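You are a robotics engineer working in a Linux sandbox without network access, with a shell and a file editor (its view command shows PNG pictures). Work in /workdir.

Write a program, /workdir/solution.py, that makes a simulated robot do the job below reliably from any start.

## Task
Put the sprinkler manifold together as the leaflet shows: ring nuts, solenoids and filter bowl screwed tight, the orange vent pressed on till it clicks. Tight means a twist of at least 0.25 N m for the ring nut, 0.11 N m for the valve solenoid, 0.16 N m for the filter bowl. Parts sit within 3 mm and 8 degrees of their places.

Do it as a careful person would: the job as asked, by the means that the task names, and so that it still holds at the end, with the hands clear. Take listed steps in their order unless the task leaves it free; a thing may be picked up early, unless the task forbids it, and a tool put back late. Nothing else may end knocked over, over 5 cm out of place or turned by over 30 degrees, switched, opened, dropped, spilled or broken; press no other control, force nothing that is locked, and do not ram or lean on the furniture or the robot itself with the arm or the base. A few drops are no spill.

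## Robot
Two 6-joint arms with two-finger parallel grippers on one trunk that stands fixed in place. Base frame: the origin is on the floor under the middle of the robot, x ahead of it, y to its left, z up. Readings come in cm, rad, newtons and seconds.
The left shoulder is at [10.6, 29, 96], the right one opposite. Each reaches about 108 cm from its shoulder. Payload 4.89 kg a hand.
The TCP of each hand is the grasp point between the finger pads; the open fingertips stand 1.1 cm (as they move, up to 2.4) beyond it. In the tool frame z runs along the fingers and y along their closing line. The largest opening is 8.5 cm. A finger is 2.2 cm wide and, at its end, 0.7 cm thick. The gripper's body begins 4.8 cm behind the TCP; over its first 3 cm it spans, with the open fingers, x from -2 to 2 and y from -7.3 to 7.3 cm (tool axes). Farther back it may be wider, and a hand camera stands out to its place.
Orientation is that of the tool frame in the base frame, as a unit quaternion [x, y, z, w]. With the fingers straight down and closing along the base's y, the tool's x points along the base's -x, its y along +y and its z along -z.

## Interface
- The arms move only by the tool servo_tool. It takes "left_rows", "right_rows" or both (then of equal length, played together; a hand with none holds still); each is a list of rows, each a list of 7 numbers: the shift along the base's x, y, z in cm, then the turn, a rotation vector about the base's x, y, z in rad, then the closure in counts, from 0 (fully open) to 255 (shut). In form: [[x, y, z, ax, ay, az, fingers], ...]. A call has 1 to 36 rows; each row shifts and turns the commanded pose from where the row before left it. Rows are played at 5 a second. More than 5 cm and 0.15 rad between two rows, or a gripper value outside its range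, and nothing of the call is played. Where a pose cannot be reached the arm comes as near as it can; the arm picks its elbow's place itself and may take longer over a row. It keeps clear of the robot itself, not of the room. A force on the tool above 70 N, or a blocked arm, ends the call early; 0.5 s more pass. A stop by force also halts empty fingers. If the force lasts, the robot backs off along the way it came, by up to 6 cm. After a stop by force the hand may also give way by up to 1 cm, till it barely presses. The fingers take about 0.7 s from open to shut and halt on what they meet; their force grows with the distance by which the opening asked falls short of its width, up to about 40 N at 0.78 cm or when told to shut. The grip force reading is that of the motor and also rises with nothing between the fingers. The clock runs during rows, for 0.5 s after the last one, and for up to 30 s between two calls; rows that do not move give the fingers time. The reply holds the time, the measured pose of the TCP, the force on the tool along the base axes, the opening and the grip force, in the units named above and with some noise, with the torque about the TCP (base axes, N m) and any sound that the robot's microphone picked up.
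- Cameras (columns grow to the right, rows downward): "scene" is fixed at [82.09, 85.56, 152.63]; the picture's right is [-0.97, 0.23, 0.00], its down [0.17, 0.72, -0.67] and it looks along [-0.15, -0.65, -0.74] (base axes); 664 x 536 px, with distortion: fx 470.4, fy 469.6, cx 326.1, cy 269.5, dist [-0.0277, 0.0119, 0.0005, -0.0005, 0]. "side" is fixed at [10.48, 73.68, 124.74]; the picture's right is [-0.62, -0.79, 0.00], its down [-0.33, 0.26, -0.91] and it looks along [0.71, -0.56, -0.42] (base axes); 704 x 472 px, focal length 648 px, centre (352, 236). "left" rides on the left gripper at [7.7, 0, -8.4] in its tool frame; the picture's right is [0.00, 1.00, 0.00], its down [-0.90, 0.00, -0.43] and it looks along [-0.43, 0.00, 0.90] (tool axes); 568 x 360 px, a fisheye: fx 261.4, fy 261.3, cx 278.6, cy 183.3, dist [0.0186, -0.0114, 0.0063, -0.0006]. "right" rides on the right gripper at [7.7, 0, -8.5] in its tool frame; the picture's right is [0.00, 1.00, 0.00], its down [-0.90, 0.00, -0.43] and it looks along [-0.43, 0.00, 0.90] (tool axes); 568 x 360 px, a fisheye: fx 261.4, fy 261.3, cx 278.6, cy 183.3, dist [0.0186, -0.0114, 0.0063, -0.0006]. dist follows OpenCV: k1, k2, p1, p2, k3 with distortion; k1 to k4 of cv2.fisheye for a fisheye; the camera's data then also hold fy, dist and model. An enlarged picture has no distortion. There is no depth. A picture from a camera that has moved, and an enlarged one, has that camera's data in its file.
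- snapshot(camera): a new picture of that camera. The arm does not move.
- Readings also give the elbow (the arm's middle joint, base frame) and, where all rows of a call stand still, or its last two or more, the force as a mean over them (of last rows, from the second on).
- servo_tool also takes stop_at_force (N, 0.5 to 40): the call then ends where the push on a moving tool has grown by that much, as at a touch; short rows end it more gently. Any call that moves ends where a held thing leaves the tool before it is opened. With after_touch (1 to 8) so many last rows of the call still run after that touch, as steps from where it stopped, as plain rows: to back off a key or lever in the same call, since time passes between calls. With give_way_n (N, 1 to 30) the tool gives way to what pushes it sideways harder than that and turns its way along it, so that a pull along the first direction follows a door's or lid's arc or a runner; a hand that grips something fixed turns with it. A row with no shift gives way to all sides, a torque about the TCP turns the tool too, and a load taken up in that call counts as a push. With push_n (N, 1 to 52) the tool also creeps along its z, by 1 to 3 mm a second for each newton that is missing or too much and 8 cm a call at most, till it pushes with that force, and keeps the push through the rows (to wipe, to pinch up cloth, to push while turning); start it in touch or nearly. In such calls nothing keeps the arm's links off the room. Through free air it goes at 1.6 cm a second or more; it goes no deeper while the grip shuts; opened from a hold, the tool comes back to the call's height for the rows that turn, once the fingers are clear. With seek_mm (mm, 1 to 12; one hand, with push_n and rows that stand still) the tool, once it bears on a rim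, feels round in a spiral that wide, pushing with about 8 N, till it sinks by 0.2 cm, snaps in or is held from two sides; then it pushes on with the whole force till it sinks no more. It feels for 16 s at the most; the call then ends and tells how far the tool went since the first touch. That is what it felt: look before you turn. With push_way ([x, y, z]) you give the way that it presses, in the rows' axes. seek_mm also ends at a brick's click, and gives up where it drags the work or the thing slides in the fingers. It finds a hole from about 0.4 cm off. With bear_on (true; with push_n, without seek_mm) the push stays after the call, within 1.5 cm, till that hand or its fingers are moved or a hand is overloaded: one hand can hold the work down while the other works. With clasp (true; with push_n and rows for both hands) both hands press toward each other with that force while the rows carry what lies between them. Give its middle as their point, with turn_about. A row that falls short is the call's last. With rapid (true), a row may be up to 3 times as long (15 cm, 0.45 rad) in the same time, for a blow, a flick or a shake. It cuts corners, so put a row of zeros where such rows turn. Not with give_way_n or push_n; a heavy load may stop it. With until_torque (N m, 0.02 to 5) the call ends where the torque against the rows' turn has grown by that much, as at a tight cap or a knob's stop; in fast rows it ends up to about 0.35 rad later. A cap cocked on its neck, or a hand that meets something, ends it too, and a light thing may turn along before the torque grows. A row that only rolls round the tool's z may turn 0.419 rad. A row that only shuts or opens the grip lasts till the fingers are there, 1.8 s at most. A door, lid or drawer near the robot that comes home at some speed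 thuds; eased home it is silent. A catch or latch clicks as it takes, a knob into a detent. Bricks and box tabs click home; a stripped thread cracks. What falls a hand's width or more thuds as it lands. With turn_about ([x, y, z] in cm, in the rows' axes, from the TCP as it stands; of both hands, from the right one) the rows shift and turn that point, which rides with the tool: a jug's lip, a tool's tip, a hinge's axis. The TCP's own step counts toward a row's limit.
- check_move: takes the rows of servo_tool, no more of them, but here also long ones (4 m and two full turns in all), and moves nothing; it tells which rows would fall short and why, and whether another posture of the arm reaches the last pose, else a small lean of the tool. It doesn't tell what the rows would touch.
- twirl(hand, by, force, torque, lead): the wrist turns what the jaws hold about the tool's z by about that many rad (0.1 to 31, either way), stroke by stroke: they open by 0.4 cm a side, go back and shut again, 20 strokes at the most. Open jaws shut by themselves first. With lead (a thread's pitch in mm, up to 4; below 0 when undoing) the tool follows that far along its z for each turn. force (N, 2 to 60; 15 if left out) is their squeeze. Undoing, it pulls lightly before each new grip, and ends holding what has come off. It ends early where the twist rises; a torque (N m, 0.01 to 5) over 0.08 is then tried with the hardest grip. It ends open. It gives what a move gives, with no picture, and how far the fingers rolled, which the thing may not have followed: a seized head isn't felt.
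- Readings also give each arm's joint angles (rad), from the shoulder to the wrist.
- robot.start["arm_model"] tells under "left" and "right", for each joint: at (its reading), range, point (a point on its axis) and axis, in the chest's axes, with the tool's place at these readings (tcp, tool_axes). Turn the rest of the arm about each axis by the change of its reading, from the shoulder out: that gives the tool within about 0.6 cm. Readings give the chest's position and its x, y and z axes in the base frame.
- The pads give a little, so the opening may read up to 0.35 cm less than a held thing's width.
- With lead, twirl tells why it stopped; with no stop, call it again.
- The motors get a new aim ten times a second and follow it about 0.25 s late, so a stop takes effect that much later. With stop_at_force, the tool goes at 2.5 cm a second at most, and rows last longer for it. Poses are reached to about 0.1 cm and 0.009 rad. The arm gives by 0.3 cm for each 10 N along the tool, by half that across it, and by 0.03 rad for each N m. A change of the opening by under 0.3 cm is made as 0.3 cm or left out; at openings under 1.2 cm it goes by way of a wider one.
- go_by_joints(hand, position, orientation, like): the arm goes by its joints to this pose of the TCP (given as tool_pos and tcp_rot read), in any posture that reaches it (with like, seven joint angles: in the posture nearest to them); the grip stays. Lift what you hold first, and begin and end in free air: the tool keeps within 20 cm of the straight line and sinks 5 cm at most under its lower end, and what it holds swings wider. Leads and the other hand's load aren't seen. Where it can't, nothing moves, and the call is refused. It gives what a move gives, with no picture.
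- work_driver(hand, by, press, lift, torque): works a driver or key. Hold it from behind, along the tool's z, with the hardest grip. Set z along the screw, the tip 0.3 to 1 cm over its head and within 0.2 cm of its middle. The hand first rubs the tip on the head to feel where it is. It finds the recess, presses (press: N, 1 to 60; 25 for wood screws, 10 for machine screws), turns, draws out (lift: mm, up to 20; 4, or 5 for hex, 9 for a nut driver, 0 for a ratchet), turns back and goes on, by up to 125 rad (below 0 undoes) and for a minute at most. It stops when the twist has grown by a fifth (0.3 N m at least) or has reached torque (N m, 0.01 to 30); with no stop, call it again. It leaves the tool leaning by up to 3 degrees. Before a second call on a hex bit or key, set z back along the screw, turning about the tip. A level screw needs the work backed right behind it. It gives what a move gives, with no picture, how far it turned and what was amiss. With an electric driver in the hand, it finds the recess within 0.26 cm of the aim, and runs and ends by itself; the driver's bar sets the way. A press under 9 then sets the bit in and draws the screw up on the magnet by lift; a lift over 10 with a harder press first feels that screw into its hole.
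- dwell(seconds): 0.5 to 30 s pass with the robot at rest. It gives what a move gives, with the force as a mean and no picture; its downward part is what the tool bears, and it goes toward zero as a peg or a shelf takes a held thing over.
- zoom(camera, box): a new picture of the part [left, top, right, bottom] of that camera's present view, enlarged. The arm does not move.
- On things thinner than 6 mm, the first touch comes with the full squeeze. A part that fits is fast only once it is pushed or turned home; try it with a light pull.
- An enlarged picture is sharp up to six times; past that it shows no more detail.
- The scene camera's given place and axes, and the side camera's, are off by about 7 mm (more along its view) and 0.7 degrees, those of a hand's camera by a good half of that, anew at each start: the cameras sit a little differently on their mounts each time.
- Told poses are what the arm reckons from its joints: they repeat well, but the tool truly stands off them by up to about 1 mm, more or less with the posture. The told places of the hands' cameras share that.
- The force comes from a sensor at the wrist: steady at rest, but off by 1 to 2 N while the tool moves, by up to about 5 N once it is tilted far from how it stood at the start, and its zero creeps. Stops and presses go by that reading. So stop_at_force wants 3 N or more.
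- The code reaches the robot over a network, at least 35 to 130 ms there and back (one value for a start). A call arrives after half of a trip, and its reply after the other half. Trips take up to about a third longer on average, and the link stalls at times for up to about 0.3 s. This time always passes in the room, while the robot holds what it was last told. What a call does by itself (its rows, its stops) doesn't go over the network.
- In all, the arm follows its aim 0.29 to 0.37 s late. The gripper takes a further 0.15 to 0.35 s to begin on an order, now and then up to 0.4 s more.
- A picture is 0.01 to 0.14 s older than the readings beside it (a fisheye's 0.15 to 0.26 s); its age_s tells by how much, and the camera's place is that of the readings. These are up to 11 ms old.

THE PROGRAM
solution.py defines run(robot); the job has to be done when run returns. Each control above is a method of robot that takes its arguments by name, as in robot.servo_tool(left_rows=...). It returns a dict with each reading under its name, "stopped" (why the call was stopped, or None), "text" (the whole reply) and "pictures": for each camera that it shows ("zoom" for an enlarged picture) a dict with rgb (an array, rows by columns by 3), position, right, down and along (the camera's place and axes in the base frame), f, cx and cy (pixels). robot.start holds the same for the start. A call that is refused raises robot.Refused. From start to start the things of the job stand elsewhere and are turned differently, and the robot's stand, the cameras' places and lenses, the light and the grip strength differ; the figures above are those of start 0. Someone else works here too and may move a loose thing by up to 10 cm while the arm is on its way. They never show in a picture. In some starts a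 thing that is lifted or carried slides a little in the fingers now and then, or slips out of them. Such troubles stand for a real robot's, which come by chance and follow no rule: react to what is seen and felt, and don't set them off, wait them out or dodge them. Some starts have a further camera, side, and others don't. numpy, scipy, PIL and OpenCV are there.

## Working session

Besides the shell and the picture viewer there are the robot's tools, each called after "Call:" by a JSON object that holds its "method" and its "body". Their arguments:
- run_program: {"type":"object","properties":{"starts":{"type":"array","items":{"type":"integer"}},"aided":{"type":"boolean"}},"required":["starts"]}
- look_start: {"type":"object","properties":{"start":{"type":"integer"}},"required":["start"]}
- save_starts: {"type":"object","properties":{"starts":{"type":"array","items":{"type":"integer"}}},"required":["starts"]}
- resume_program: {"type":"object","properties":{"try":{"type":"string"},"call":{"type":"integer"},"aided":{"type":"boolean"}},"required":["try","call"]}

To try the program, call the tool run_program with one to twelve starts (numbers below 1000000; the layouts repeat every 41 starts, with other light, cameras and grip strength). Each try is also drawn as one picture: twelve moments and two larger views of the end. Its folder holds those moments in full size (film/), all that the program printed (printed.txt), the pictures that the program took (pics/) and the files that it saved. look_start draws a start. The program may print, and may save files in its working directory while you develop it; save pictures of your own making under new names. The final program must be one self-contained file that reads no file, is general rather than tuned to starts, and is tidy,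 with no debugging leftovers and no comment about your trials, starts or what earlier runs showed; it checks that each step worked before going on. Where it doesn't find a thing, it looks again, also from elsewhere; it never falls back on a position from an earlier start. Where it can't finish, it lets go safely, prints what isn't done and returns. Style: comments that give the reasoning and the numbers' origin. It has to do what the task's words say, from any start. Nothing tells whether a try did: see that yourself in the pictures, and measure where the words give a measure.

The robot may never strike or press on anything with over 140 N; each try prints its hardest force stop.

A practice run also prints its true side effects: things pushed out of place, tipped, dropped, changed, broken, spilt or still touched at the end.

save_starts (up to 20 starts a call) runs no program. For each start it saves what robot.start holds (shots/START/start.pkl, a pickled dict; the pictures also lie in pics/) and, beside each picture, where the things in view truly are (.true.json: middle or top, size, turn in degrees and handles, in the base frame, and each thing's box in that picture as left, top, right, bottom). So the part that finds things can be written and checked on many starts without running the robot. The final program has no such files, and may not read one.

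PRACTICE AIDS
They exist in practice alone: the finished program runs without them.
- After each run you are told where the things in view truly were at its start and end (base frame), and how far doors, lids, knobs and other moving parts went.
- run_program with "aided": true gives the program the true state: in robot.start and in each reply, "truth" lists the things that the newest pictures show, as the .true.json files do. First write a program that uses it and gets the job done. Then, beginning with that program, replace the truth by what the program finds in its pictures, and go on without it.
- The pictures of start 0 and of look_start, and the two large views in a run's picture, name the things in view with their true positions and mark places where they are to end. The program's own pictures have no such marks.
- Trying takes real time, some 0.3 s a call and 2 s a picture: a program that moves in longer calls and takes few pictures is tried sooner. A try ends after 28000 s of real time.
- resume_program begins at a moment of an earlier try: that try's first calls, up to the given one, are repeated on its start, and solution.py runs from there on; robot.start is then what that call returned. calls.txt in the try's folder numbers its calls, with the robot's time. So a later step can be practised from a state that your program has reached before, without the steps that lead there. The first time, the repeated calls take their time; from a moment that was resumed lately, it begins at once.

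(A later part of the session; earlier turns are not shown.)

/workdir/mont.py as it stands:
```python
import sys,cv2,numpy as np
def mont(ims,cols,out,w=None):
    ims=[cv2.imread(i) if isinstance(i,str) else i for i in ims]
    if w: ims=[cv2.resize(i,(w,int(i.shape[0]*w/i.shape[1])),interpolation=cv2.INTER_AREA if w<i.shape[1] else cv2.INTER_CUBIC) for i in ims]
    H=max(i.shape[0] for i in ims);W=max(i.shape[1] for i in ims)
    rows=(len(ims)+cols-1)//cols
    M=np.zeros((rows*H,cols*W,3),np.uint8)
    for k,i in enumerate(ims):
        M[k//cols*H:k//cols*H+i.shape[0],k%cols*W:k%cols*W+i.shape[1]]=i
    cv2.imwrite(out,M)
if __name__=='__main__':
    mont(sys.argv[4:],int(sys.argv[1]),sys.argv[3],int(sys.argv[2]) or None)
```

```bash
cd /workdir; cat src/b_vision.py
```

```text
# ---------------------------------------------------------------- seeing

# Colours as log(red/green), log(blue/green) and log(brightness), each less that of the bench's
# wood in the same camera, which takes out its cast and gain: the mean, then the spread.
COLOURS = {
    "wood": ((0.02, -0.02, -0.2), (0.05, 0.08, 0.4)),
    "board": ((0.2, 0.0, -0.4), (0.05, 0.07, 0.4)),
    "maroon": ((0.53, 0.23, -0.5), (0.11, 0.06, 0.4)),
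    "red": ((0.92, 0.17, -0.6), (0.2, 0.13, 0.4)),
    "orange": ((0.42, -0.45, -0.4), (0.12, 0.2, 0.45)),
    "yellow": ((0.0, -0.9, -0.3), (0.09, 0.3, 0.4)),
    "brass": ((0.08, -0.55, -0.5), (0.1, 0.25, 0.55)),
    "green": ((-0.74, -0.11, -0.55), (0.17, 0.11, 0.45)),
    "blue": ((-0.62, 0.77, -0.45), (0.16, 0.1, 0.45)),
    "grey": ((-0.17, 0.33, -0.2), (0.06, 0.07, 0.4)),
    "black": ((-0.13, 0.3, -1.05), (0.07, 0.08, 0.35)),
    "white": ((-0.12, 0.27, 0.2), (0.07, 0.07, 0.3)),
    "steel": ((-0.12, 0.28, -0.15), (0.08, 0.09, 0.4)),
    "mesh": ((-0.14, 0.31, -0.1), (0.07, 0.09, 0.33)),
}


def tones(rgb):
    """The three numbers by which colours are told apart; the 8 calms the grain of dark pixels."""
    log = np.log(cv2.GaussianBlur(rgb.astype(np.float32), (0, 0), 0.7) + 8)
    return np.dstack([log[..., 0] - log[..., 1], log[..., 2] - log[..., 1], log.mean(-1)])


class Camera:
    """What is learnt about a hand's camera: how it truly sits, and how it shows the bench's wood."""

    def __init__(self):
        self.error = np.zeros(6)   # shift and turn from its told place, in its own axes
        self.wood = None


class View:
    """An enlarged picture, which is a pinhole view, taken with the fingers open by `gap`."""

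    def __init__(self, picture, camera, gap):
        self.rgb, self.camera, self.gap = picture["rgb"], camera, gap
        self.size = np.array(self.rgb.shape[1::-1])
        self.focal = picture["f"]
        self.centre = np.array([picture["cx"], picture["cy"]]) - 0.5
        self.told_at = np.array(picture["position"], float)
        self.told_axes = frame(picture["along"], picture["right"])
        self.tones = tones(self.rgb)
        self.matches = {}

    def place(self, error=None):
        error = self.camera.error if error is None else error
        return self.told_at + self.told_axes @ error[:3], self.told_axes @ turn(error[3:])

    def project(self, points, error=None):
        at, axes = self.place(error)
        local = (points - at) @ axes
        return local[..., :2] / np.maximum(local[..., 2:], 0.3) * self.focal + self.centre

    def on_level(self, pixels, height):
        at, axes = self.place()
        rays = np.c_[(pixels - self.centre) / self.focal, np.ones(len(pixels))] @ axes.T
        return at + rays * (height - at[2]) / rays[:, 2:]

    def pick(self, pixels):
        """Row and column of these pixels; those outside the picture go to its border."""
        pixels = (pixels + 0.5).clip(0, self.size - 1).astype(np.int32)
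        return pixels[..., 1], pixels[..., 0]

    def clear(self):
        """Where the picture shows the room, not the own fingers; its border counts as hidden."""
        tool_axes = self.told_axes @ CAMERA_AXES.T
        tool_at = self.told_at - tool_axes @ CAMERA_AT
        clear = np.zeros(self.rgb.shape[:2], np.uint8)
        clear[3:-3, 3:-3] = 1
        for box in finger_boxes(self.gap) + BODY_BOXES[:1]:
            corners = np.array(list(itertools.product(*box)))
            corners += 0.12 * np.sign(corners - corners.mean(0))
            pixels = self.project(corners @ tool_axes.T + tool_at).clip(-2e4, 2e4)
            cv2.fillConvexPoly(clear, cv2.convexHull(pixels.astype(np.int32)), 0)
        return clear.astype(bool) & (self.rgb.max(-1) > 3)

    def likelihood(self, colour):
        mean, spread = np.float32(COLOURS[colour])
        return -0.5 * (((self.tones - self.camera.wood - mean) / spread) ** 2).sum(-1) - np.log(spread).sum()

    def ground(self):
        return np.maximum(self.likelihood("wood"), self.likelihood("board"))

    def match(self, colour):
        """Per pixel, from 1 (surely this colour) to -1 (surely not); 0 where hidden.

        A part's colour has to beat the two woods, and the flat chance of any other colour.
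        """
        if colour not in self.matches:
            rival = {"wood": "board", "board": "wood"}.get(colour)
            odds = self.likelihood(colour) - np.maximum(self.likelihood(rival) if rival else self.ground, -1)
            self.matches[colour] = (odds / 2.5).clip(-1, 1) * self.clear
        return self.matches[colour]

    def layers(self, kind):
        """The matches of a kind's colours, and last the penalty for those colours in its halo."""
        own = [self.match(colour) for _, colour in kind.paint]
        return np.array(own + [-np.maximum(np.max(own, 0), 0)])

    def light(self):
        return cv2.GaussianBlur((self.rgb.astype(np.float32) / 255) ** 1.3, (0, 0), 0.8)

    def nearest_edges(self, pixels, normals, span):
        """For each pixel the offset along its normal to a near, strong edge, and its strength."""
        steps = np.arange(-span - 1, span + 1.1, 0.5)
        along = normals[:, None, None, ::-1] * [-1, 1] * np.array([-3, -1.5, 0, 1.5, 3])[:, None]
        grid = pixels[:, None, None] + normals[:, None, None] * steps[:, None, None] + along
        grid = grid.astype(np.float32).reshape(len(pixels), -1, 2)
        profile = cv2.remap(self.light, grid, None, cv2.INTER_LINEAR, borderMode=cv2.BORDER_REPLICATE)
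        profile = profile.reshape(len(pixels), -1, 5, 3).mean(2)
        # Contrast relative to the light there, so that edges on black parts count as well.
        slope = np.linalg.norm(profile[:, 2:] - profile[:, :-2], axis=-1)
        slope *= 2.5 / (profile.mean((1, 2))[:, None] + 0.01) ** 0.75
        before, here, after, steps = slope[:, :-2], slope[:, 1:-1], slope[:, 2:], steps[2:-2]
        peaks = here * (here >= after) * (here > before)
        best = np.arange(len(pixels)), (np.sqrt(peaks) * np.exp(-(steps / span) ** 2)).argmax(1)
        bend = np.minimum(before - 2 * here + after, -1e-6)[best]
        return steps[best[1]] + (0.25 * (before - after)[best] / bend).clip(-0.5, 0.5), peaks[best]


def colour_scores(kind, middles, axes, views, layers):
    """For many poses at once: the area (cm2) that the pictures confirm, and the area in sight."""
    points, colours, areas = kind.dots
    confirmed, in_sight = 0, 0
    for view, layer in zip(views, layers):
        sight = unit(middles - view.place()[0])
        index = np.round(np.degrees(angle_between(axes, sight)) / 10).astype(int)
        spots = middles[:, None] + points[index] @ frame(axes, sight).transpose(0, 2, 1)
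        rows, columns = view.pick(view.project(spots))
        confirmed += dot(layer[colours[index], rows, columns], areas[index])
        in_sight += dot(view.clear[rows, columns] * (colours[index] < len(kind.paint)), areas[index])
    return confirmed, in_sight


def colour_quality(part, views):
    """The share of the part's colours that is where it should be, from -1 to 1."""
    layers = [view.layers(part.kind) for view in views]
    confirmed, in_sight = colour_scores(part.kind, part.middle[None], part.axis[None], views, layers)
    return confirmed[0] / max(in_sight[0], 1.0)


def search_colours(kind, views, middle, axes, reach, lean, penalty, random):
    """The pose that explains the pictures' colours best, by a random search that narrows.

    One search begins from each of `axes`, and the weaker ones are given up along the way.
    `reach` and `lean` are the first steps' size; `penalty` rates poses by what else is known.
    """
    layers = [view.layers(kind) for view in views]
    middles = np.tile(middle, (len(axes), 1))
    area = kind.dots[2][:, :160].sum(1).mean() * len(views)
    for stage in range(14):
        count, tries = len(axes), max(24, 300 // len(axes))
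        steps = random.normal(size=(2, count, tries, 3)) * random.uniform(0.2, 1, (2, count, tries, 1))
        steps[:, :, 0] = 0
        middles = (middles[:, None] + steps[0] * max(reach * 0.72 ** stage, 0.04)).reshape(-1, 3)
        axes = unit(axes[:, None] + steps[1] * max(lean * 0.82 ** stage, 0.03)).reshape(-1, 3)
        scores = colour_scores(kind, middles, axes, views, layers)[0] / area - penalty(middles, axes)
        best = scores.reshape(count, tries).argmax(1) + tries * np.arange(count)
        best = best[np.argsort(-scores[best])][:count if stage < 4 else max(2, count * 2 // 3)]
        middles, axes = middles[best], axes[best]
    return Part(kind, middles[0], axes[0])


SIGHT_STEPS = np.r_[0.06, 0.1, 0.15, np.arange(0.22, 1.2, 0.12), np.arange(1.3, 9, 0.3)]


def fit_edges(solids, pose, start, spread, views, spans, step, covers=()):
    """Moves a body till its edges lie on those in the pictures.

    `pose(x, view)` gives the body's origin and axes and the camera's error for the numbers x,
    which are expected within `spread` of `start`. Edges are sought within each of `spans` (cm)
    in turn. `covers` are other solids, in the base frame, that may hide some of them.
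    Returns x and the share of the edges in sight that were met within 0.4 mm.
    """
    x, firmness, found = np.array(start, float), 1 / np.square(spread), []

    def misses(x):
        parts = []
        for view, points, targets, normals in found:
            origin, axes, error = pose(x, view)
            parts.append(dot(view.project(points @ axes.T + origin, error) - targets, normals))
        return np.concatenate(parts)

    for span in spans:
        found, trust = [], []
        for view in views:
            origin, axes, error = pose(x, view)
            camera = view.place(error)[0]
            eye = (camera - origin) @ axes
            points, tangents = map(np.vstack, zip(*[solid.edges(eye, step) for solid in solids]))
            seen = view.clear[view.pick(view.project(points @ axes.T + origin, error))]
            for solid, in_base in [(s, False) for s in solids] + [(s, True) for s in covers]:
                rays = points[seen, None] + unit(eye - points[seen])[:, None] * SIGHT_STEPS[:, None]
                seen[seen] = solid.distance(rays @ axes.T + origin if in_base else rays).min(1) > -0.045
            if seen.sum() < 8:
                continue
            spots, tangents = points[seen] @ axes.T + origin, tangents[seen] @ axes.T
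            pixels = view.project(spots, error)
            normals = unit(view.project(spots + 0.01 * tangents, error) - pixels)[:, ::-1] * [1, -1]
            scale = view.focal / np.linalg.norm(spots - camera, axis=1).mean()
            offsets, strengths = view.nearest_edges(pixels, normals, max(2.5, span * scale))
            found.append((view, points[seen], pixels + normals * offsets[:, None], normals / scale))
            trust.append(np.minimum(1, strengths / 0.12) * (strengths > 0.04))
        if not found:
            return x, 0.0
        trust = np.concatenate(trust)
        for narrowing in (2, 4, 6):
            miss = misses(x)
            slopes = np.array([(misses(x + nudge) - miss) / 1e-4 for nudge in 1e-4 * np.eye(len(x))]).T
            # Neighbouring points err together, so each counts as good to 1 mm only.
            weights = trust / (1 + (miss * narrowing / span) ** 2) ** 2 / 0.1 ** 2
            x = x - np.linalg.solve(slopes.T @ (slopes * weights[:, None]) + np.diag(firmness),
                                    slopes.T @ (weights * miss) + firmness * (x - start))
    return x, float(np.mean(trust * (np.abs(misses(x)) < 0.04)))


def fit_part(part, views, spread=(0.3, 0.3, 0.3, 0.15, 0.15), toward=(1.0, 0.013, 0.007), covers=()):
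    """Refines a pose by edges; `spread` is the doubt in shift and lean along the part's own axes."""
    axes = frame(part.axis, toward)

    def pose(x, view):
        return part.middle + axes @ x[:3], axes @ turn([x[3], x[4], 0]), view.camera.error

    x, quality = fit_edges([part.kind.solid], pose, np.zeros(5), spread, views,
                           (0.25, 0.18, 0.12, 0.08), 0.15, covers)
    middle, axes, _ = pose(x, views[0])
    return Part(part.kind, middle, axes[:, 2]), quality


# Directions to begin a search from when nothing is known of a part's axis.
ALL_WAYS = unit(np.vstack([[UP, -UP], circle(10), circle(5) + 1.1 * UP, circle(5) - 1.1 * UP]))


def search_lying(kind, views, near, reach, levels, random):
    """Searches by colours for a part that rests on something between two `levels`."""
    def penalty(middles, axes):
        lowest = middles[:, 2] - kind.below(axes)
        strayed = np.maximum(0, np.linalg.norm(middles[:, :2] - near[:2], axis=1) - 2 * reach - 1)
        return 0.3 * np.abs(lowest - lowest.clip(*levels)) + strayed

    return search_colours(kind, views, near, ALL_WAYS, reach, 0.45, penalty, random)


def settle_pose(part, views):
    """Refines a pose by edges, either way up, as colours alone hardly tell a part's ends apart."""
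    results = []
    for sign in (1, -1):
        fitted, edges = fit_part(Part(part.kind, part.middle, sign * part.axis), views)
        colours = colour_quality(fitted, views)
        results.append((edges + 2 * colours, fitted, edges, colours))
    return max(results, key=lambda result: result[0])[1:]
```

```bash
cd /workdir; cat src/c_bench.py
```

```text
# ---------------------------------------------------------------- the bench and what is on it

def disc(radius):
    size = 2 * round(radius / Bench.CELL) + 1
    return cv2.getStructuringElement(cv2.MORPH_ELLIPSE, (size, size))


class Bench:
    """What is known of the workplace, and a height map of it to keep the hands clear."""

    CELL = 0.2
    LOW, HIGH = np.array([36.0, -60.0]), np.array([126.0, 94.0])   # all that the arms reach of it
    BOARD, HOLDER = 1.2, 2.1   # heights of the parts boards, and of the pegs and rings on them

    def __init__(self):
        self.level = 74.0   # a workbench's height, till it is measured
        self.cells = np.dstack(np.meshgrid(*map(np.arange, self.LOW, self.HIGH, [self.CELL] * 2), indexing="ij"))
        self.fixed = np.full(self.cells.shape[:2], self.level + 12, np.float32)   # unseen, so keep high
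        self.bare = np.zeros(self.fixed.shape, bool)      # flat wood, to set a part down on
        self.clutter = np.zeros(self.fixed.shape, bool)   # the leaflet, the rag, the floor
        self.origin, self.yaw = None, 0.0                 # of the manifold
        self.fitted = []                                  # (kind, seat) of what is on it
        self.loose = []
        self.update()

    def cell(self, points):
        index = ((points[..., :2] - self.LOW) / self.CELL + 0.5).clip(0, np.array(self.fixed.shape) - 1)
        index = index.astype(np.int32)
        return index[..., 0], index[..., 1]

    def on_manifold(self, points):
        return np.asarray(points) @ spin(self.yaw).T + self.origin

    def over_manifold(self, points, margin=0.0):
        local = (points[..., :2] - self.origin[:2]) @ spin(self.yaw)[:2, :2]
        return (np.abs(local) < BASE_SIZE[:2] / 2 + margin).all(-1)

    def seated(self, kind, seat, height):
        """Such a part upright on its seat, with its underside at this height."""
        return Part(kind, self.on_manifold([*seat, height + kind.height / 2]), UP)

    def manifold_solids(self):
        return MANIFOLD_BODY + [Lathe(kind.outline, (*seat, kind.home)) for kind, seat in self.fitted]

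    def update(self):
        """Draws the height map anew, in three copies that make things wider by different margins."""
        heights = self.fixed.copy()
        skins = [part.kind.solid.skin @ frame(part.axis).T + part.middle for part in self.loose]
        if self.origin is not None:
            heights[self.over_manifold(self.cells)] = self.origin[2] + BASE_SIZE[2]
            skins += [self.on_manifold(solid.skin) for solid in self.manifold_solids()]
        for skin in skins:
            np.maximum.at(heights, self.cell(skin), skin[:, 2])
        self.heights = heights
        self.near, self.roomy, self.wide = (cv2.dilate(heights, disc(margin)) for margin in (0.2, 0.8, 2.4))

    def headroom(self, points, heights):
        """How far the lowest of each set of points is above the height map."""
        return (points[..., 2] - heights[self.cell(points)]).min(-1)

    def plan(self, views, colour, height):
        """A colour's match on a level plane, as a map; the mean of the views that show each cell."""
        total, count = 0, 0
        for view in views:
            pixels = view.pick(view.project(np.dstack([self.cells, np.full(self.fixed.shape, height)])))
            total, count = total + view.match(colour)[pixels], count + view.clear[pixels]
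        return np.float32(total / np.maximum(count, 1)), count > 0

    def find_manifold(self, views):
        """Tries every place and turn for the colours of its marks; returns how well they match."""
        maps = {colour: cv2.blur(self.plan(views, colour, self.level + marks[:, 2].mean())[0], (5, 5))
                for colour, marks in MANIFOLD_MARKS.items()}
        black = cv2.blur(np.maximum(maps["black"], 0), (75, 75))[::4, ::4]
        places = self.cells[::4, ::4][black > 0.04]
        best = -1.0
        for yaw in np.radians(np.arange(0, 360, 4)) if len(places) else []:
            scores = sum(weight * maps[colour][self.cell(places[:, None] + (marks @ spin(yaw).T)[:, :2])].mean(1)
                         for weight, (colour, marks) in zip((0.55, 0.15, 0.15, 0.15), MANIFOLD_MARKS.items()))
            if scores.max() > best:
                best, self.origin, self.yaw = scores.max(), np.r_[places[scores.argmax()], self.level], yaw
        return best

    def fit_manifold(self, views, spread, spans, covers=()):
        """Refines the manifold's place by edges; `spread` is the doubt in shift, level and turn."""
        def pose(x, view):
            return x[:3], spin(x[3]), view.camera.error

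        x, quality = fit_edges(self.manifold_solids(), pose, np.r_[self.origin, self.yaw],
                               np.array(spread)[[0, 0, 1, 2]], views, spans, 0.25, covers)
        return x[:3], x[3], quality

    def map_fixtures(self, views):
        """Enters the bench's front edge, the boards with their holders, and the larger clutter."""
        def without_specks(mask, radius):
            return cv2.morphologyEx(np.uint8(mask), cv2.MORPH_OPEN, disc(radius))

        wood, seen = self.plan(views, "wood", self.level)
        self.fixed[:] = self.level
        boards = np.zeros(self.fixed.shape, np.uint8)
        brown = without_specks(self.plan(views, "board", self.level + self.BOARD)[0] > 0, 0.6)
        for outline in cv2.findContours(brown, cv2.RETR_EXTERNAL, cv2.CHAIN_APPROX_NONE)[0]:
            if cv2.contourArea(outline) * self.CELL ** 2 > 200:   # a board has 528 cm2
                cv2.fillConvexPoly(boards, cv2.boxPoints(cv2.minAreaRect(outline)).round().astype(np.int32), 1)
        pale = without_specks(self.plan(views, "wood", self.level + self.HOLDER)[0] > 0, 0.2)
        holders = cv2.morphologyEx(pale & cv2.erode(boards, disc(2)), cv2.MORPH_CLOSE, disc(1))
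        self.fixed[boards > 0] += self.BOARD
        self.fixed[holders > 0] = self.level + self.HOLDER

        # No part is 7 cm across, so any larger patch that is not wood is clutter. Its shape is
        # not known; a heap that rises 2 in 1 from its outline covers the rag and the leaflet.
        other = (wood <= 0) & (boards == 0) & ~self.over_manifold(self.cells, 2)
        self.clutter = without_specks(other, 3.5) > 0
        heap = 2 * self.CELL * cv2.distanceTransform(np.uint8(self.clutter), cv2.DIST_L2, 5)
        self.fixed += np.minimum(heap, np.where(self.cells[..., 0] > 104, 28, 15)) * seen
        self.fixed[~seen] = self.level + np.minimum(heap, 15)[~seen]
        front = np.argmax((wood > 0).sum(1) > 0.5 * np.maximum(seen.sum(1), 100))
        self.fixed[:front] = self.level
        self.fixed[:max(front - round(2 / self.CELL), 0)] = 0
        self.bare = cv2.erode(np.uint8(~self.clutter), disc(7)) > 0

    def find_parts(self, views, random):
        """All the loose parts that these wide pictures show, the surest first."""
        found = []
        for kind in LEAFLET_ORDER:
            for near in self.likely_places(kind, views):
                showing = [view for view in views if view.clear[view.pick(view.project(near))]]
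                if not showing:
                    continue
                top = BASE_SIZE[2] + 4.5 if self.over_manifold(near) else self.BOARD + 0.1
                part = search_lying(kind, showing, near, 0.9, (self.level, self.level + top), random)
                quality = colour_quality(part, showing)
                if quality > 0.25:
                    found.append((quality * kind.dots[2][:, :160].sum(1).mean() ** 0.5, quality, part))
        # Where two readings take up the same room, the one that explains more stands.
        parts = []
        for _, quality, part in sorted(found, key=lambda entry: -entry[0]):
            if not any(overlap(part, other) for _, other in parts):
                parts.append((quality, part))
        return sorted(parts, key=lambda entry: -entry[0])

    def likely_places(self, kind, views):
        """A few places where a patch of the part's size shows its colours, off manifold and clutter."""
        height = self.level + 2
        own = np.max([self.plan(views, colour, height)[0] for _, colour in kind.paint], 0).clip(0, 1)
        own[self.over_manifold(self.cells) | (cv2.erode(np.uint8(self.clutter), disc(1)) > 0)] = 0
        size = np.sqrt(kind.dots[2][:, :160].sum(1).mean()) / self.CELL
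        response = cv2.GaussianBlur(own, (0, 0), 0.35 * size) - cv2.GaussianBlur(own, (0, 0), 0.9 * size)
        for _ in range(len(kind.seats) + 3):
            peak = np.unravel_index(response.argmax(), response.shape)
            if response[peak] < 0.1:
                return
            yield np.r_[self.cells[peak], height]
            cv2.circle(response, peak[::-1], int(0.9 * size), 0, -1)


def overlap(a, b):
    """Whether a good share of one part lies within the other's outer bounds."""
    def share(a, b):
        local = (a.kind.solid.skin[::7] @ frame(a.axis).T + a.middle - b.middle) @ frame(b.axis)
        return np.mean((np.hypot(local[:, 0], local[:, 1]) < b.kind.radius + 0.2)
                       & (np.abs(local[:, 2]) < b.kind.height / 2 + 0.2))

    return np.linalg.norm(a.middle - b.middle) < 7 and max(share(a, b), share(b, a)) > 0.3
```

```bash
cd /workdir; cat src/d_arm.py; cat dev/build.sh dev/lib.py dev/h_rec.py
```

```text
# ---------------------------------------------------------------- the arms

FINGERS_DOWN = np.diag([-1.0, 1.0, -1.0])   # with the camera on the robot's side
JOINTS = [0, 1, 3, 4, 5, 6]                 # the third of the seven readings is no joint


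def hand_axes(yaw, pitch):
    """Fingers down, turned by `yaw`; a pitch below 0 swings them away from the camera's side."""
    return spin(yaw) @ FINGERS_DOWN @ turn(np.multiply.outer(pitch, [0, 1.0, 0]))


def carried(points, at, axes):
    """Points of the tool frame in the base frame, for one pose of the TCP or for many."""
    return points @ np.swapaxes(axes, -1, -2) + at[..., None, :]


class Arm:
    """One arm with its gripper and camera. The right one is the left one's mirror image."""

    def __init__(self, robot, side, bench):
        self.robot, self.side, self.bench = robot, side, bench
        self.reply, self.camera = robot.start, Camera()
        self.lens = robot.start["pictures"][side]
        self.closure, self.load = 0, None   # `load` is the held part, in the tool frame
        self.aim = self.at, self.axes

        model = robot.start["arm_model"][side]
        points, axes, self.limits = (np.array(model[key])[JOINTS] for key in ("point", "axis", "range"))
        chest = np.array(robot.start["chest axes"])
        self.base = robot.start["chest position"] + points[0] @ chest
        self.own_axes = chest.T * [1, np.sign(points[0, 1]), 1]
        self.upper, self.fore = np.linalg.norm(np.cross(np.diff(points[1:4], axis=0), axes[1]), axis=1)
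        self.offset = abs((points[5] - points[0]) @ axes[1])
        self.link = abs((points[5] - points[4]) @ axes[4])
        self.hand = abs((model["tcp"] - points[4]) @ axes[5])

    def reading(self, name):
        return np.array(self.reply[f"{self.side}_{name}"], float)

    @property
    def at(self):
        return self.reading("tool_pos")

    @property
    def axes(self):
        return Rotation.from_quat(self.reading("tcp_rot")).as_matrix()

    @property
    def gap(self):
        return float(self.reading("finger_gap"))

    @property
    def joints(self):
        return self.reading("joint angles")[JOINTS]

    # ---- kinematics, in the posture with the elbow up

    def solve(self, at, axes):
        """Joint angles for poses of the TCP; NaN where one is out of reach or near a joint's end."""
        x, z = axes[..., 0] @ self.own_axes, axes[..., 2] @ self.own_axes
        wrist = (at - self.base) @ self.own_axes - self.hand * z
        with np.errstate(invalid="ignore"):
            heading = (np.arctan2(wrist[..., 1], wrist[..., 0])
                       + np.arcsin(self.offset / np.hypot(wrist[..., 0], wrist[..., 1]).clip(self.offset)))
            out, across = np.moveaxis(spin(heading), -1, 0)[:2]
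            link = unit(np.cross(z, across))
            end = wrist - self.link * link
            ahead, high = dot(end, out), end[..., 2]
            elbow = np.arccos((ahead ** 2 + high ** 2 - self.upper ** 2 - self.fore ** 2)
                              / (2 * self.upper * self.fore))
            shoulder = np.arctan2(ahead, high) - np.arctan2(self.fore * np.sin(elbow),
                                                            self.upper + self.fore * np.cos(elbow))
            joints = np.stack([-heading, shoulder, elbow, shoulder + elbow + np.arctan2(link[..., 2], dot(link, out)),
                               np.pi / 2 + np.arcsin(dot(z, across)),
                               np.arctan2(dot(np.cross(link, x), z), -dot(link, x))], -1)
        good = ((joints > self.limits[:, 0] + 0.07) & (joints < self.limits[:, 1] - 0.07)).all(-1)
        good &= np.abs(dot(z, across)) < 0.88   # beyond, two wrist axes line up and whip round
        return np.where(good[..., None], joints, np.nan)

    def forward(self, joints):
        """The TCP's place and axes, and the middles of the bulky wrist joints."""
        out, across = np.moveaxis(spin(-joints[..., 0]), -1, 0)[:2]
        shoulder, elbow, pitch, swing, roll = np.moveaxis(joints[..., None], -2, 0)[1:]
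        slope = shoulder + elbow
        end = (self.upper * (np.sin(shoulder) * out + np.cos(shoulder) * UP)
               + self.fore * (np.sin(slope) * out + np.cos(slope) * UP))
        link = np.cos(slope - pitch) * out - np.sin(slope - pitch) * UP
        z = np.sin(swing) * np.cross(across, link) - np.cos(swing) * across
        x = np.sin(roll) * np.cross(z, link) - np.cos(roll) * link
        wrist = end - self.offset * across + self.link * link
        points = np.stack([wrist + self.hand * z, end, wrist - self.link * link, wrist], -2)
        points = points @ self.own_axes.T + self.base
        x, z = x @ self.own_axes.T, z @ self.own_axes.T
        return points[..., 0, :], np.stack([x, np.cross(z, x), z], -1), points[..., 1:, :]

    def wrist_is_clear(self, joints):
        """Whether balls of 7 cm round the wrist joints stay off the bench and its things."""
        shell = np.r_[[-7 * UP], 5 * circle(6) - 5 * UP]
        points = self.forward(joints)[2][..., None, :] + shell
        return self.bench.headroom(points, self.bench.wide).min(-1) > 0

    def strain(self, at, axes):
        """A cost for poses: none in easy ones, more toward full stretch, endless in impossible ones."""
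        joints = self.solve(at, axes)
        good = ~np.isnan(joints[:, 0])
        if good.any():
            good[good] = self.wrist_is_clear(joints[good])
        return np.where(good, 2 * np.maximum(0, 0.45 - joints[:, 2]), np.inf)

    # ---- moving

    def call(self, control, **arguments):
        self.reply = getattr(self.robot, control)(**arguments)
        self.aim = self.at, self.axes
        return self.reply["stopped"]

    def play(self, places, axes, still=0, **options):
        """Goes through these poses; returns why it was stopped, if it was."""
        places, axes = np.r_[[self.aim[0]], places], np.r_[[self.aim[1]], axes]
        rows = np.r_[np.c_[np.diff(places, axis=0), turn_between(axes[:-1], axes[1:])], np.zeros((still, 6))]
        rows = [row + [self.closure] for row in rows.tolist()]
        for first in range(0, len(rows), 36):
            stopped = self.call("servo_tool", **{f"{self.side}_rows": rows[first:first + 36]}, **options)
            if stopped:
                return stopped
        # Rows add to the commanded pose, round which the arm settles within about 1 mm. Going
        # on from the readings alone would add that scatter to the next move.
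        miss, twist = self.at - places[-1], turn_between(axes[-1], self.axes)
        if np.linalg.norm(miss) < 0.25 and np.linalg.norm(twist) < 0.02:
            self.aim = places[-1] + 0.3 * miss, turn(0.3 * twist) @ axes[-1]
        return None

    def glide(self, at, axes=None, step=3.0, still=0, **options):
        """Moves the TCP along a straight line."""
        start, start_axes = self.aim
        twist = np.zeros(3) if axes is None else turn_between(start_axes, axes)
        count = int(max(np.linalg.norm(at - start) / step, np.linalg.norm(twist) / 0.12)) + 1
        shares = np.arange(1, count + 1)[:, None] / count
        return self.play(start + shares * (at - start), turn(shares * twist) @ start_axes, still, **options)

    def swing(self, start, goal):
        """Poses along a straight way in joint angles, within the limits of 5 cm and 0.15 rad a row."""
        for count in itertools.count(max(1, int(np.abs(goal - start).max() / 0.15))):
            joints = np.linspace(start, goal, count + 1)
            at, axes, _ = self.forward(joints)
            if (np.linalg.norm(np.diff(at, axis=0), axis=1).max() < 4.3
                    and np.linalg.norm(turn_between(axes[:-1], axes[1:]), axis=1).max() < 0.135):
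                return joints, at, axes

    def raised(self, at, axes, height):
        """A place at least this high over `at`, drawn toward the shoulder as far as reach demands."""
        inward = unit((self.base - at) * [1, 1, 0])
        places = np.r_[at[:2], max(at[2], height)] + np.arange(0, 30, 0.5)[:, None] * inward
        joints = self.solve(places, np.broadcast_to(axes, (len(places), 3, 3)))
        first = np.argmax(~np.isnan(joints[:, 0]))
        return places[first], joints[first]

    def travel(self, at, axes, still=0):
        """Goes up, across and down to a pose, no higher than need be: a part that slips falls less."""
        outline = hand_points(round(self.gap, 1))
        if self.load:
            outline = np.r_[outline, self.load.kind.solid.skin[::9] @ frame(self.load.axis).T + self.load.middle]
        for height in np.arange(min(self.at[2], at[2]), 118, 1.5):
            (leave, start), (arrive, goal) = self.raised(*self.aim, height), self.raised(at, axes, height)
            start = self.joints if np.isnan(start[0]) else start
            if np.isnan(goal[0]):
                continue
            joints, places, turns = self.swing(start, goal)
            if (self.bench.headroom(carried(outline, places, turns), self.bench.wide).min() > 1.5
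                    and self.wrist_is_clear(joints).all()):
                break
        else:
            raise Setback("no free way for the arm")
        if height > self.aim[0][2] + 0.3:
            self.expect_free(self.glide(leave))
        # The model is a few mm off the readings; both ends are bent onto the poses that are meant.
        shares = np.linspace(0, 1, len(places))[:, None]
        places = places + (1 - shares) * (self.aim[0] - places[0]) + shares * (arrive - places[-1])
        turns = turn((1 - shares) * turn_between(turns[0], self.aim[1])) @ turns
        there = np.linalg.norm(arrive - at) < 0.01
        self.expect_free(self.play(places[1:], turns[1:], still * there))
        if not there:
            self.expect_free(self.glide(at, axes, 1.5, still))

    def expect_free(self, stopped):
        if self.load and self.gap < 0.3:
            self.load = None
            raise Setback("the part slipped out of the fingers")
        if stopped:
            raise Setback(f"the {self.side} arm was stopped: {stopped}")

    def grip(self, gap):
        """Sets the opening; 0 squeezes with full force."""
        self.closure = int(np.clip(255 * (1 - gap / WIDEST), 0, 255))
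        self.glide(self.aim[0], still=1)

    def park(self):
        """Waits high up before its own shoulder, out of the other arm's way and sight."""
        place = self.base + self.own_axes @ [46, 2, 12]
        if np.linalg.norm(self.at - place) > 2:
            self.travel(place, FINGERS_DOWN)

    # ---- looking

    def zoom(self, box):
        picture = self.robot.zoom(camera=self.side, box=[int(round(edge)) for edge in box])["pictures"]["zoom"]
        return View(picture, self.camera, self.gap)

    def look(self, point, radius):
        """An enlarged picture of a ball round `point`. The lens maps angles evenly to pixels."""
        local = (point - self.at - self.axes @ CAMERA_AT) @ self.axes @ CAMERA_AXES
        focal, size = self.lens["f"], np.array(self.lens["rgb"].shape[1::-1])
        centre = unit(local[:2]) * angle_between(local, UP) * focal + [self.lens["cx"], self.lens["cy"]]
        half = min(focal * np.arctan(radius / np.linalg.norm(local)), 160)
        centre = centre.clip(half, size - half)
        return self.zoom(np.r_[centre - half, centre + half])

    def viewpoints(self, point, distance, yaws, pitches, aside=0.0, above=0.2):
        """Poses that show `point` so many rad off the picture's middle, and their cost."""
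        axes = hand_axes(yaws, pitches)
        at = point - axes @ (CAMERA_AT + distance * CAMERA_AXES @ unit([np.tan(aside), -np.tan(above), 1]))
        room = self.bench.headroom(carried(hand_points(WIDEST), at, axes), self.bench.wide)
        return at, axes, self.strain(at, axes) + np.where(room > 1.5, 0, np.inf)

    def visit(self, at, axes, point, radius):
        # A picture is up to 0.26 s old and the arm 0.37 s late, hence the rows that stand still.
        self.travel(at, axes, still=3)
        return self.look(point, radius)

    def heading(self, point):
        return np.arctan2(*(point - self.base)[1::-1])

    def look_closely(self, point, radius, turned=0.0):
        """Three pictures, about 35 degrees apart, from a hand turned by about `turned`."""
        self.grip(WIDEST)
        turns, pitches = np.array(list(itertools.product(np.arange(-2.4, 2.5, 0.4), (0, -0.2, -0.4, -0.6, -0.8)))).T
        for distance in (22, 27, 33):
            sets = [self.viewpoints(point, distance, self.heading(point) + turns, pitches, *offsets)
                    for offsets in ((-0.3, 0.0), (0.3, 0.0), (0.0, 0.42))]
            costs = sum(cost for _, _, cost in sets) + np.abs(turns - turned) - 2 * pitches
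            best = costs.argmin()
            if np.isfinite(costs[best]):
                return [self.visit(at[best], axes[best], point, radius) for at, axes, _ in sets]
        raise Setback("no place to look from")

    def look_round(self, point, radius):
        """Up to six pictures with the hand turned and tilted in ways as different as reach allows."""
        turns, pitches, distances = np.array(list(itertools.product(
            np.arange(-2.1, 2.2, 0.35), (0.3, 0, -0.3, -0.6, -0.8), (24, 30)))).T
        at, axes, costs = self.viewpoints(point, distances[:, None], self.heading(point) + turns, pitches)
        at, axes, turns = (values[np.isfinite(costs)] for values in (at, axes, turns))
        chosen = [np.abs(turns).argmin()]
        while len(chosen) < min(6, len(at)):
            apart = [np.linalg.norm(axes - axes[i], axis=1) @ [1, 1, 2.5] for i in chosen]
            chosen.append(np.min(apart, 0).argmax())
        return [self.visit(at[i], axes[i], point, radius) for i in sorted(chosen, key=lambda i: turns[i])]

    def survey(self, shift=0.0):
        """Wide pictures of this arm's half of the bench, from 40 cm above it."""
        self.grip(WIDEST)
        places = {"left": [(84, 62), (72, 48), (82, 34), (72, 18)], "right": [(80, -26), (70, -12), (72, 4)]}
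        views = []
        for x, y in places[self.side]:
            at = self.raised(np.array([x - abs(shift), y + shift, 0]), FINGERS_DOWN, self.bench.level + 31)[0]
            self.travel(at, FINGERS_DOWN, still=3)
            views.append(self.zoom([self.lens["cx"] - 160, 0, self.lens["cx"] + 160, 320]))
        if self.camera.wood is None:
            # Most of what is warm and pale in these pictures is the bench.
            pixels = np.vstack([view.tones[view.clear][::7] for view in views])
            warm = pixels[(pixels[:, 1] < -0.12) & (pixels[:, 0] > 0)]
            self.camera.wood = np.median(warm[warm[:, 0] < np.percentile(warm[:, 0], 20) + 0.1], 0)
        return views
#!/bin/bash
cd /workdir; cat src/[a-z]_*.py "$@" > solution.py; python3 -m py_compile solution.py
import glob,sys,pickle,time
sys.path.insert(0,'/workdir')
from mont import mont
exec(''.join(open(f).read() for f in sorted(glob.glob('/workdir/src/[a-z]_*.py'))))
np.set_printoptions(precision=2,suppress=True,linewidth=200)
NAME={'valve diaphragm':DIAPHRAGM,'bonnet spring':SPRING,'valve bonnet':BONNET,'ring nut':NUT,'valve solenoid':SOLENOID,'filter screen':SCREEN,'filter bowl':BOWL,'air vent':VENT}
def draw(view,things,gamma=0.7):
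    im=(255*(view.rgb[...,::-1]/255.)**gamma).astype(np.uint8).copy()
    im[~view.clear]=im[~view.clear]//2+np.uint8([60,0,0])
    for t in things:
        sol,o,F=([t.kind.solid],t.middle,frame(t.axis)) if isinstance(t,Part) else t
        eye=(view.place()[0]-o)@F; P=np.vstack([s.edges(eye,0.15)[0] for s in sol])
        rays=P[:,None]+unit(eye-P)[:,None]*SIGHT_STEPS[:,None]
        P=P[np.all([s.distance(rays).min(1)>-0.045 for s in sol],0)]
        for u in view.project(P@F.T+o).clip(-1e4,1e4): cv2.circle(im,tuple(np.round(u*16).astype(int)),12,(255,0,255),-1,cv2.LINE_AA,4)
    return im
import sys,pickle,time,traceback
np.set_printoptions(precision=2,suppress=True,linewidth=200)
def run(robot):
    sys.stdout=open('log.txt','w',buffering=1); rec={'truth':robot.start['truth'],'start':{k:v for k,v in robot.start.items() if k!='pictures'}}
    pack=lambda vs:[(dict(rgb=v.rgb,f=v.focal,cx=v.centre[0]+.5,cy=v.centre[1]+.5,position=v.told_at,along=v.told_axes[:,2],right=v.told_axes[:,0]),v.gap) for v in vs]
    try:
        B=Bench(); L,Rr=Arm(robot,'left',B),Arm(robot,'right',B); A={'left':L,'right':Rr}
        for a in (L,Rr): print(a.solve(a.at,a.axes)-a.joints,a.forward(a.joints)[0]-a.at)
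        Rr.park(); sl=L.survey(); L.park(); sr=Rr.survey(); Rr.park(); rec['survey']={'left':pack(sl),'right':pack(sr)}
        m=robot.start['truth'][0]; print('find',B.find_manifold(sl+sr),B.origin,np.degrees(B.yaw),m['centre'],m['yaw'])
        B.origin=np.r_[m['centre'][:2],74]; B.yaw=np.radians(m['yaw']); B.map_fixtures(sl+sr)
        K={k.name.split()[-1]:k for k in LEAFLET_ORDER}
        T=[t for t in robot.start['truth'] if t['name'].split()[-1] in K]
        B.loose=[Part(K[t['name'].split()[-1]],np.array(t['centre']),UP) for t in T]; B.update()
        rec['cal']={}; rec['parts']=[]
        for a in (L,Rr):
            rec['cal'][a.side]=pack(a.look_round(B.origin+3*UP,14)); print('cal',a.reply['time'])
            for t,p in zip(T,B.loose):
                if (p.middle[1]>20)==(a is L):
                    try: rec['parts'].append((t,a.side,pack(a.look_closely(p.middle+[.3,-.3,0],np.hypot(p.kind.radius,p.kind.height/2)+2))))
                    except Setback as e: print(t,e)
            a.park()
    except Exception: traceback.print_exc(file=sys.stdout)
    pickle.dump(rec,open('log.pkl','wb'))
```

View /workdir/start0/pics/000_scene.png

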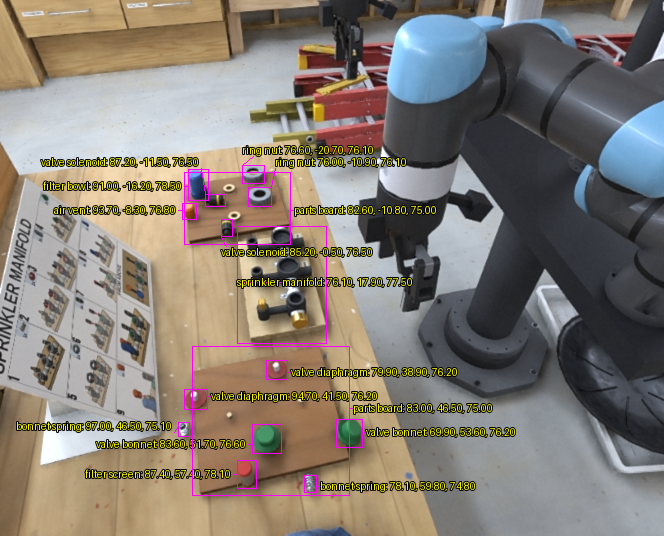

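```bash
cd /workdir; cat dev/t_col.py dev/t_parts.py dev/truths.py dev/data.py dev/resume.py mont.py; ls runs | head -80; du -sh runs shots; df -h . | tail -1; cat runs/013_start0/log.txt
```

```text
from lib import *
from data import *
random=np.random.default_rng(0)
out={}; S={}
for s in STARTS:
    d=load(s); m=d['start']['truth'][0]; cams={k:Camera() for k in('left','right')}
    for side,cam in cams.items():
        sv=[View(e['pic'],cam,e['gap']) for e in d['log'] if e['tag']=='survey' and e['side']==side]
        T=np.vstack([v.tones[v.clear] for v in sv]); T=T[(T[:,1]<-0.15)&(T[:,0]>0)&(T[:,0]<0.3)]; cam.wood=np.median(T,0)
        vs=[View(e['pic'],cam,e['gap']) for e in d['log'] if e['tag']=='cal' and e['side']==side][:6]
        t0=time.time()
        x,q=fit_edges(MANIFOLD_BODY,lambda x,v:(x[:3],spin(x[3]),x[4:]),np.r_[m['centre'][:2],74,np.radians(m['yaw']),np.zeros(6)],[.1,.1,.05,.02,.4,.4,.4,.007,.007,.007],vs,(1,.7,.5,.3,.2,.12),0.4) if vs else (np.zeros(10),0)
        cam.error=x[4:]; print(s,side,cam.wood,len(vs),x[4:]*[1,1,1,1e3,1e3,1e3],round(q,2),round(time.time()-t0,1))
    out[s]={k:(c.error,c.wood) for k,c in cams.items()}
pickle.dump(out,open('../tmp/cams006.pkl','wb'))
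from lib import *
from data import *
from multiprocessing import Pool
C=pickle.load(open('../tmp/cams006.pkl','rb'))
def one(s):
    random=np.random.default_rng(0); d=load(s); cams={k:Camera() for k in('left','right')}; res=[]
    for k,c in cams.items(): c.error,c.wood=C[s][k]
    for t,es in parts(d):
        if t['name'] not in NAME: continue
        kind=NAME[t['name']]; vs=[View(e['pic'],cams[e['side']],e['gap']) for e in es]; t0=time.time()
        p0=search_lying(kind,vs,np.array(t['centre'])+random.uniform(-.7,.7,3),0.8,(74,75.3),random)
        p,eq,cq=settle_pose(p0,vs); dt=time.time()-t0
        tilt=np.degrees(angle_between(p.axis,UP)); px={}
        P,Cc,A=kind.dots
        for v in vs:
            sight=unit(p.middle-v.place()[0]); i=int(round(np.degrees(angle_between(p.axis,sight))/10))
            r,c=v.pick(v.project(p.middle+P[i]@frame(p.axis,sight).T))
            for b,(_,col) in enumerate(kind.paint): px.setdefault(col,[]).append(v.tones[r,c][Cc[i]==b]-v.camera.wood)
        res.append(dict(s=s,kind=kind.name,err=p.middle-t['centre'],tilt=tilt,tt=t['tilt'],eq=eq,cq=cq,dt=dt,px=px,im=draw(vs[0],[p])[100:468,100:468],d0=np.linalg.norm(p0.middle-p.middle),da=np.degrees(min(angle_between(p0.axis,p.axis),angle_between(-p0.axis,p.axis)))))
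    return res
if __name__=='__main__':
    R=sum(Pool(2).map(one,STARTS),[]); bad=[]
    for k in LEAFLET_ORDER:
        r=[x for x in R if x['kind']==k.name]; f=lambda key:np.percentile([x[key] for x in r],[0,50,100])
        print(k.name,len(r),'cq',f('cq'),'eq',f('eq'),'d0',f('d0'),'da',f('da').round(),'t',f('dt')[1].round(2),'err',np.median([abs(x['err']) for x in r],0))
        for x in r:
            if abs(x['tilt']-x['tt'])>6 or np.linalg.norm(x['err'])>0.6: print('   BAD',x['s'],x['err'],round(x['tilt']),x['tt'],round(x['cq'],2),round(x['eq'],2)); bad.append(x['im']); x['bad']=1
    if '-c' in sys.argv:
      for col in COLOURS:
        g=[np.vstack(x['px'][col]) for x in R if col in x['px'] and 'bad' not in x]; g=[a for a in g if len(a)]
        if g: a=np.vstack(g); q=np.percentile(a,[5,16,50,84,95],axis=0); print(col,'med',q[2],'sd',(q[3]-q[1])/2,'5%',q[0],'95%',q[4],'between',np.std([np.median(b,0) for b in g],0))
    if bad: mont(bad[:18],6,'../tmp/m.png',250)
import json,glob,pickle,numpy as np
def truth(s):
    T={}
    for f in glob.glob(f'/workdir/shots/{s}/pics/*.true.json'):
        for t in json.load(open(f))['things']:
            if 'size' in t: T[(t['name'],tuple(t['centre']))]=t
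    return list(T.values())
import pickle,glob,numpy as np
STARTS=[0,2,4,7,8,11,12,18,20,22,24,26]
def load(s,run='006'): return pickle.load(open(f'/workdir/runs/{run}_start{s}/log.pkl','rb'))
def parts(d):
    for i,t in enumerate(d['start']['truth']):
        es=[e for e in d['log'] if e['tag']==f'part{i}']
        if es: yield t,es

ARM={'left': {'at': [-0.33737, 0.18134, 0.0, 1.54776, 1.72962, 1.5701, -0.33755], 'range': [[-2.96706, 2.96706], [-1.65806, 1.95477], [0.0, 0.0], [0.03491, 2.86234], [-1.15192, 4.76475], [-2.96706, 2.96706], [-3.05433, 3.05433]], 'point': [[6.0, 42.0, 0.0], [10.57, 28.98, 0.0], [10.57, 28.98, 0.0], [13.47, 43.88, 41.8], [50.0, 56.69, 35.62], [54.2, 44.71, 35.62], [63.64, 48.01, 25.63]], 'axis': [[0.0, 0.0, -1.0], [-0.331, 0.9436, 0.0], [0.0, 0.0, 0.0], [-0.331, 0.9436, 0.0], [0.331, -0.9436, 0.0], [0.9436, 0.331, 0.0004], [-0.0007, 0.0005, 1.0]], 'slides': [False, False, False, False, False, False, False], 'tcp': [63.65, 48.0, 11.42], 'tool_axes': [[-1.0, 0.0003, -0.0007], [0.0003, 1.0, -0.0005], [0.0007, -0.0005, -1.0]]}, 'right': {'at': [0.3742, 0.22148, 0.0, 1.45718, 1.67918, 1.57237, 0.36879], 'range': [[-2.96706, 2.96706], [-1.65806, 1.95477], [0.0, 0.0], [0.03491, 2.86234], [-1.15192, 4.76475], [-2.96706, 2.96706], [-3.05433, 3.05433]], 'point': [[6.0, -42.0, 0.0], [0.96, -29.16, 0.0], [0.96, -29.16, 0.0], [14.44, -37.93, 41.46], [50.71, -23.69, 37.24], [46.07, -11.87, 37.24], [55.39, -8.23, 27.24]], 'axis': [[0.0, 0.0, 1.0], [-0.3655, 0.9308, 0.0], [0.0, 0.0, 0.0], [-0.3655, 0.9308, 0.0], [0.3655, -0.9308, 0.0], [-0.9308, -0.3655, -0.0004], [0.0009, -0.0014, -1.0]], 'slides': [False, False, False, False, False, False, False], 'tcp': [55.4, -8.25, 13.04], 'tool_axes': [[-1.0, -0.0055, -0.0009], [-0.0055, 1.0, -0.0014], [0.0009, -0.0014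, -1.0]]}}
def resumed(robot):
    r=robot.dwell(seconds=0.5); robot.start.update(r); robot.start['arm_model']=ARM
import sys,cv2,numpy as np
def mont(ims,cols,out,w=None):
    ims=[cv2.imread(i) if isinstance(i,str) else i for i in ims]
    if w: ims=[cv2.resize(i,(w,int(i.shape[0]*w/i.shape[1])),interpolation=cv2.INTER_AREA if w<i.shape[1] else cv2.INTER_CUBIC) for i in ims]
    H=max(i.shape[0] for i in ims);W=max(i.shape[1] for i in ims)
    rows=(len(ims)+cols-1)//cols
    M=np.zeros((rows*H,cols*W,3),np.uint8)
    for k,i in enumerate(ims):
        M[k//cols*H:k//cols*H+i.shape[0],k%cols*W:k%cols*W+i.shape[1]]=i
    cv2.imwrite(out,M)
if __name__=='__main__':
    mont(sys.argv[4:],int(sys.argv[1]),sys.argv[3],int(sys.argv[2]) or None)
002_start0
004_start0
005_start0
005_start1
005_start2
006_start0
006_start11
006_start12
006_start18
006_start2
006_start20
006_start22
006_start24
006_start26
006_start4
006_start7
006_start8
007_start0
007_start4
008_start0
009_start0
010_start0
011_start0
012_start0
013_start0
013_start11
013_start18
013_start24
013_start26
013_start4
013_start7
013_start8
1021M	runs
134M	shots
/dev/vda        252G  2.5G   79G   4% /
[-0. -0. -0. -0. -0. -0.] [-0.01 -0.02 -0.05]
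[ 0. -0.  0.  0.  0.  0.] [ 0.02 -0.05 -0.02]
find 0.7415472 [76.  17.6 74. ] 268.0 [76.1, 17.9, 77.5] -91.0
Traceback (most recent call last):
  File "solution.py", line 996, in run
    rec['cal'][a.side]=pack(a.look_round(B.origin+3*UP,14)); print('cal',a.reply['time'])
                            ~~~~~~~~~~~~^^^^^^^^^^^^^^^^^^
  File "solution.py", line 957, in look_round
    at, axes, costs = self.viewpoints(point, distances[:, None], self.heading(point) + turns, pitches)
                      ~~~~~~~~~~~~~~~^^^^^^^^^^^^^^^^^^^^^^^^^^^^^^^^^^^^^^^^^^^^^^^^^^^^^^^^^^^^^^^^^
  File "solution.py", line 928, in viewpoints
    at = point - axes @ (CAMERA_AT + distance * CAMERA_AXES @ unit([np.tan(aside), -np.tan(above), 1]))
                                     ~~~~~~~~~^~~~~~~~~~~~~
ValueError: operands could not be broadcast together with shapes (130,1) (3,3) 
```

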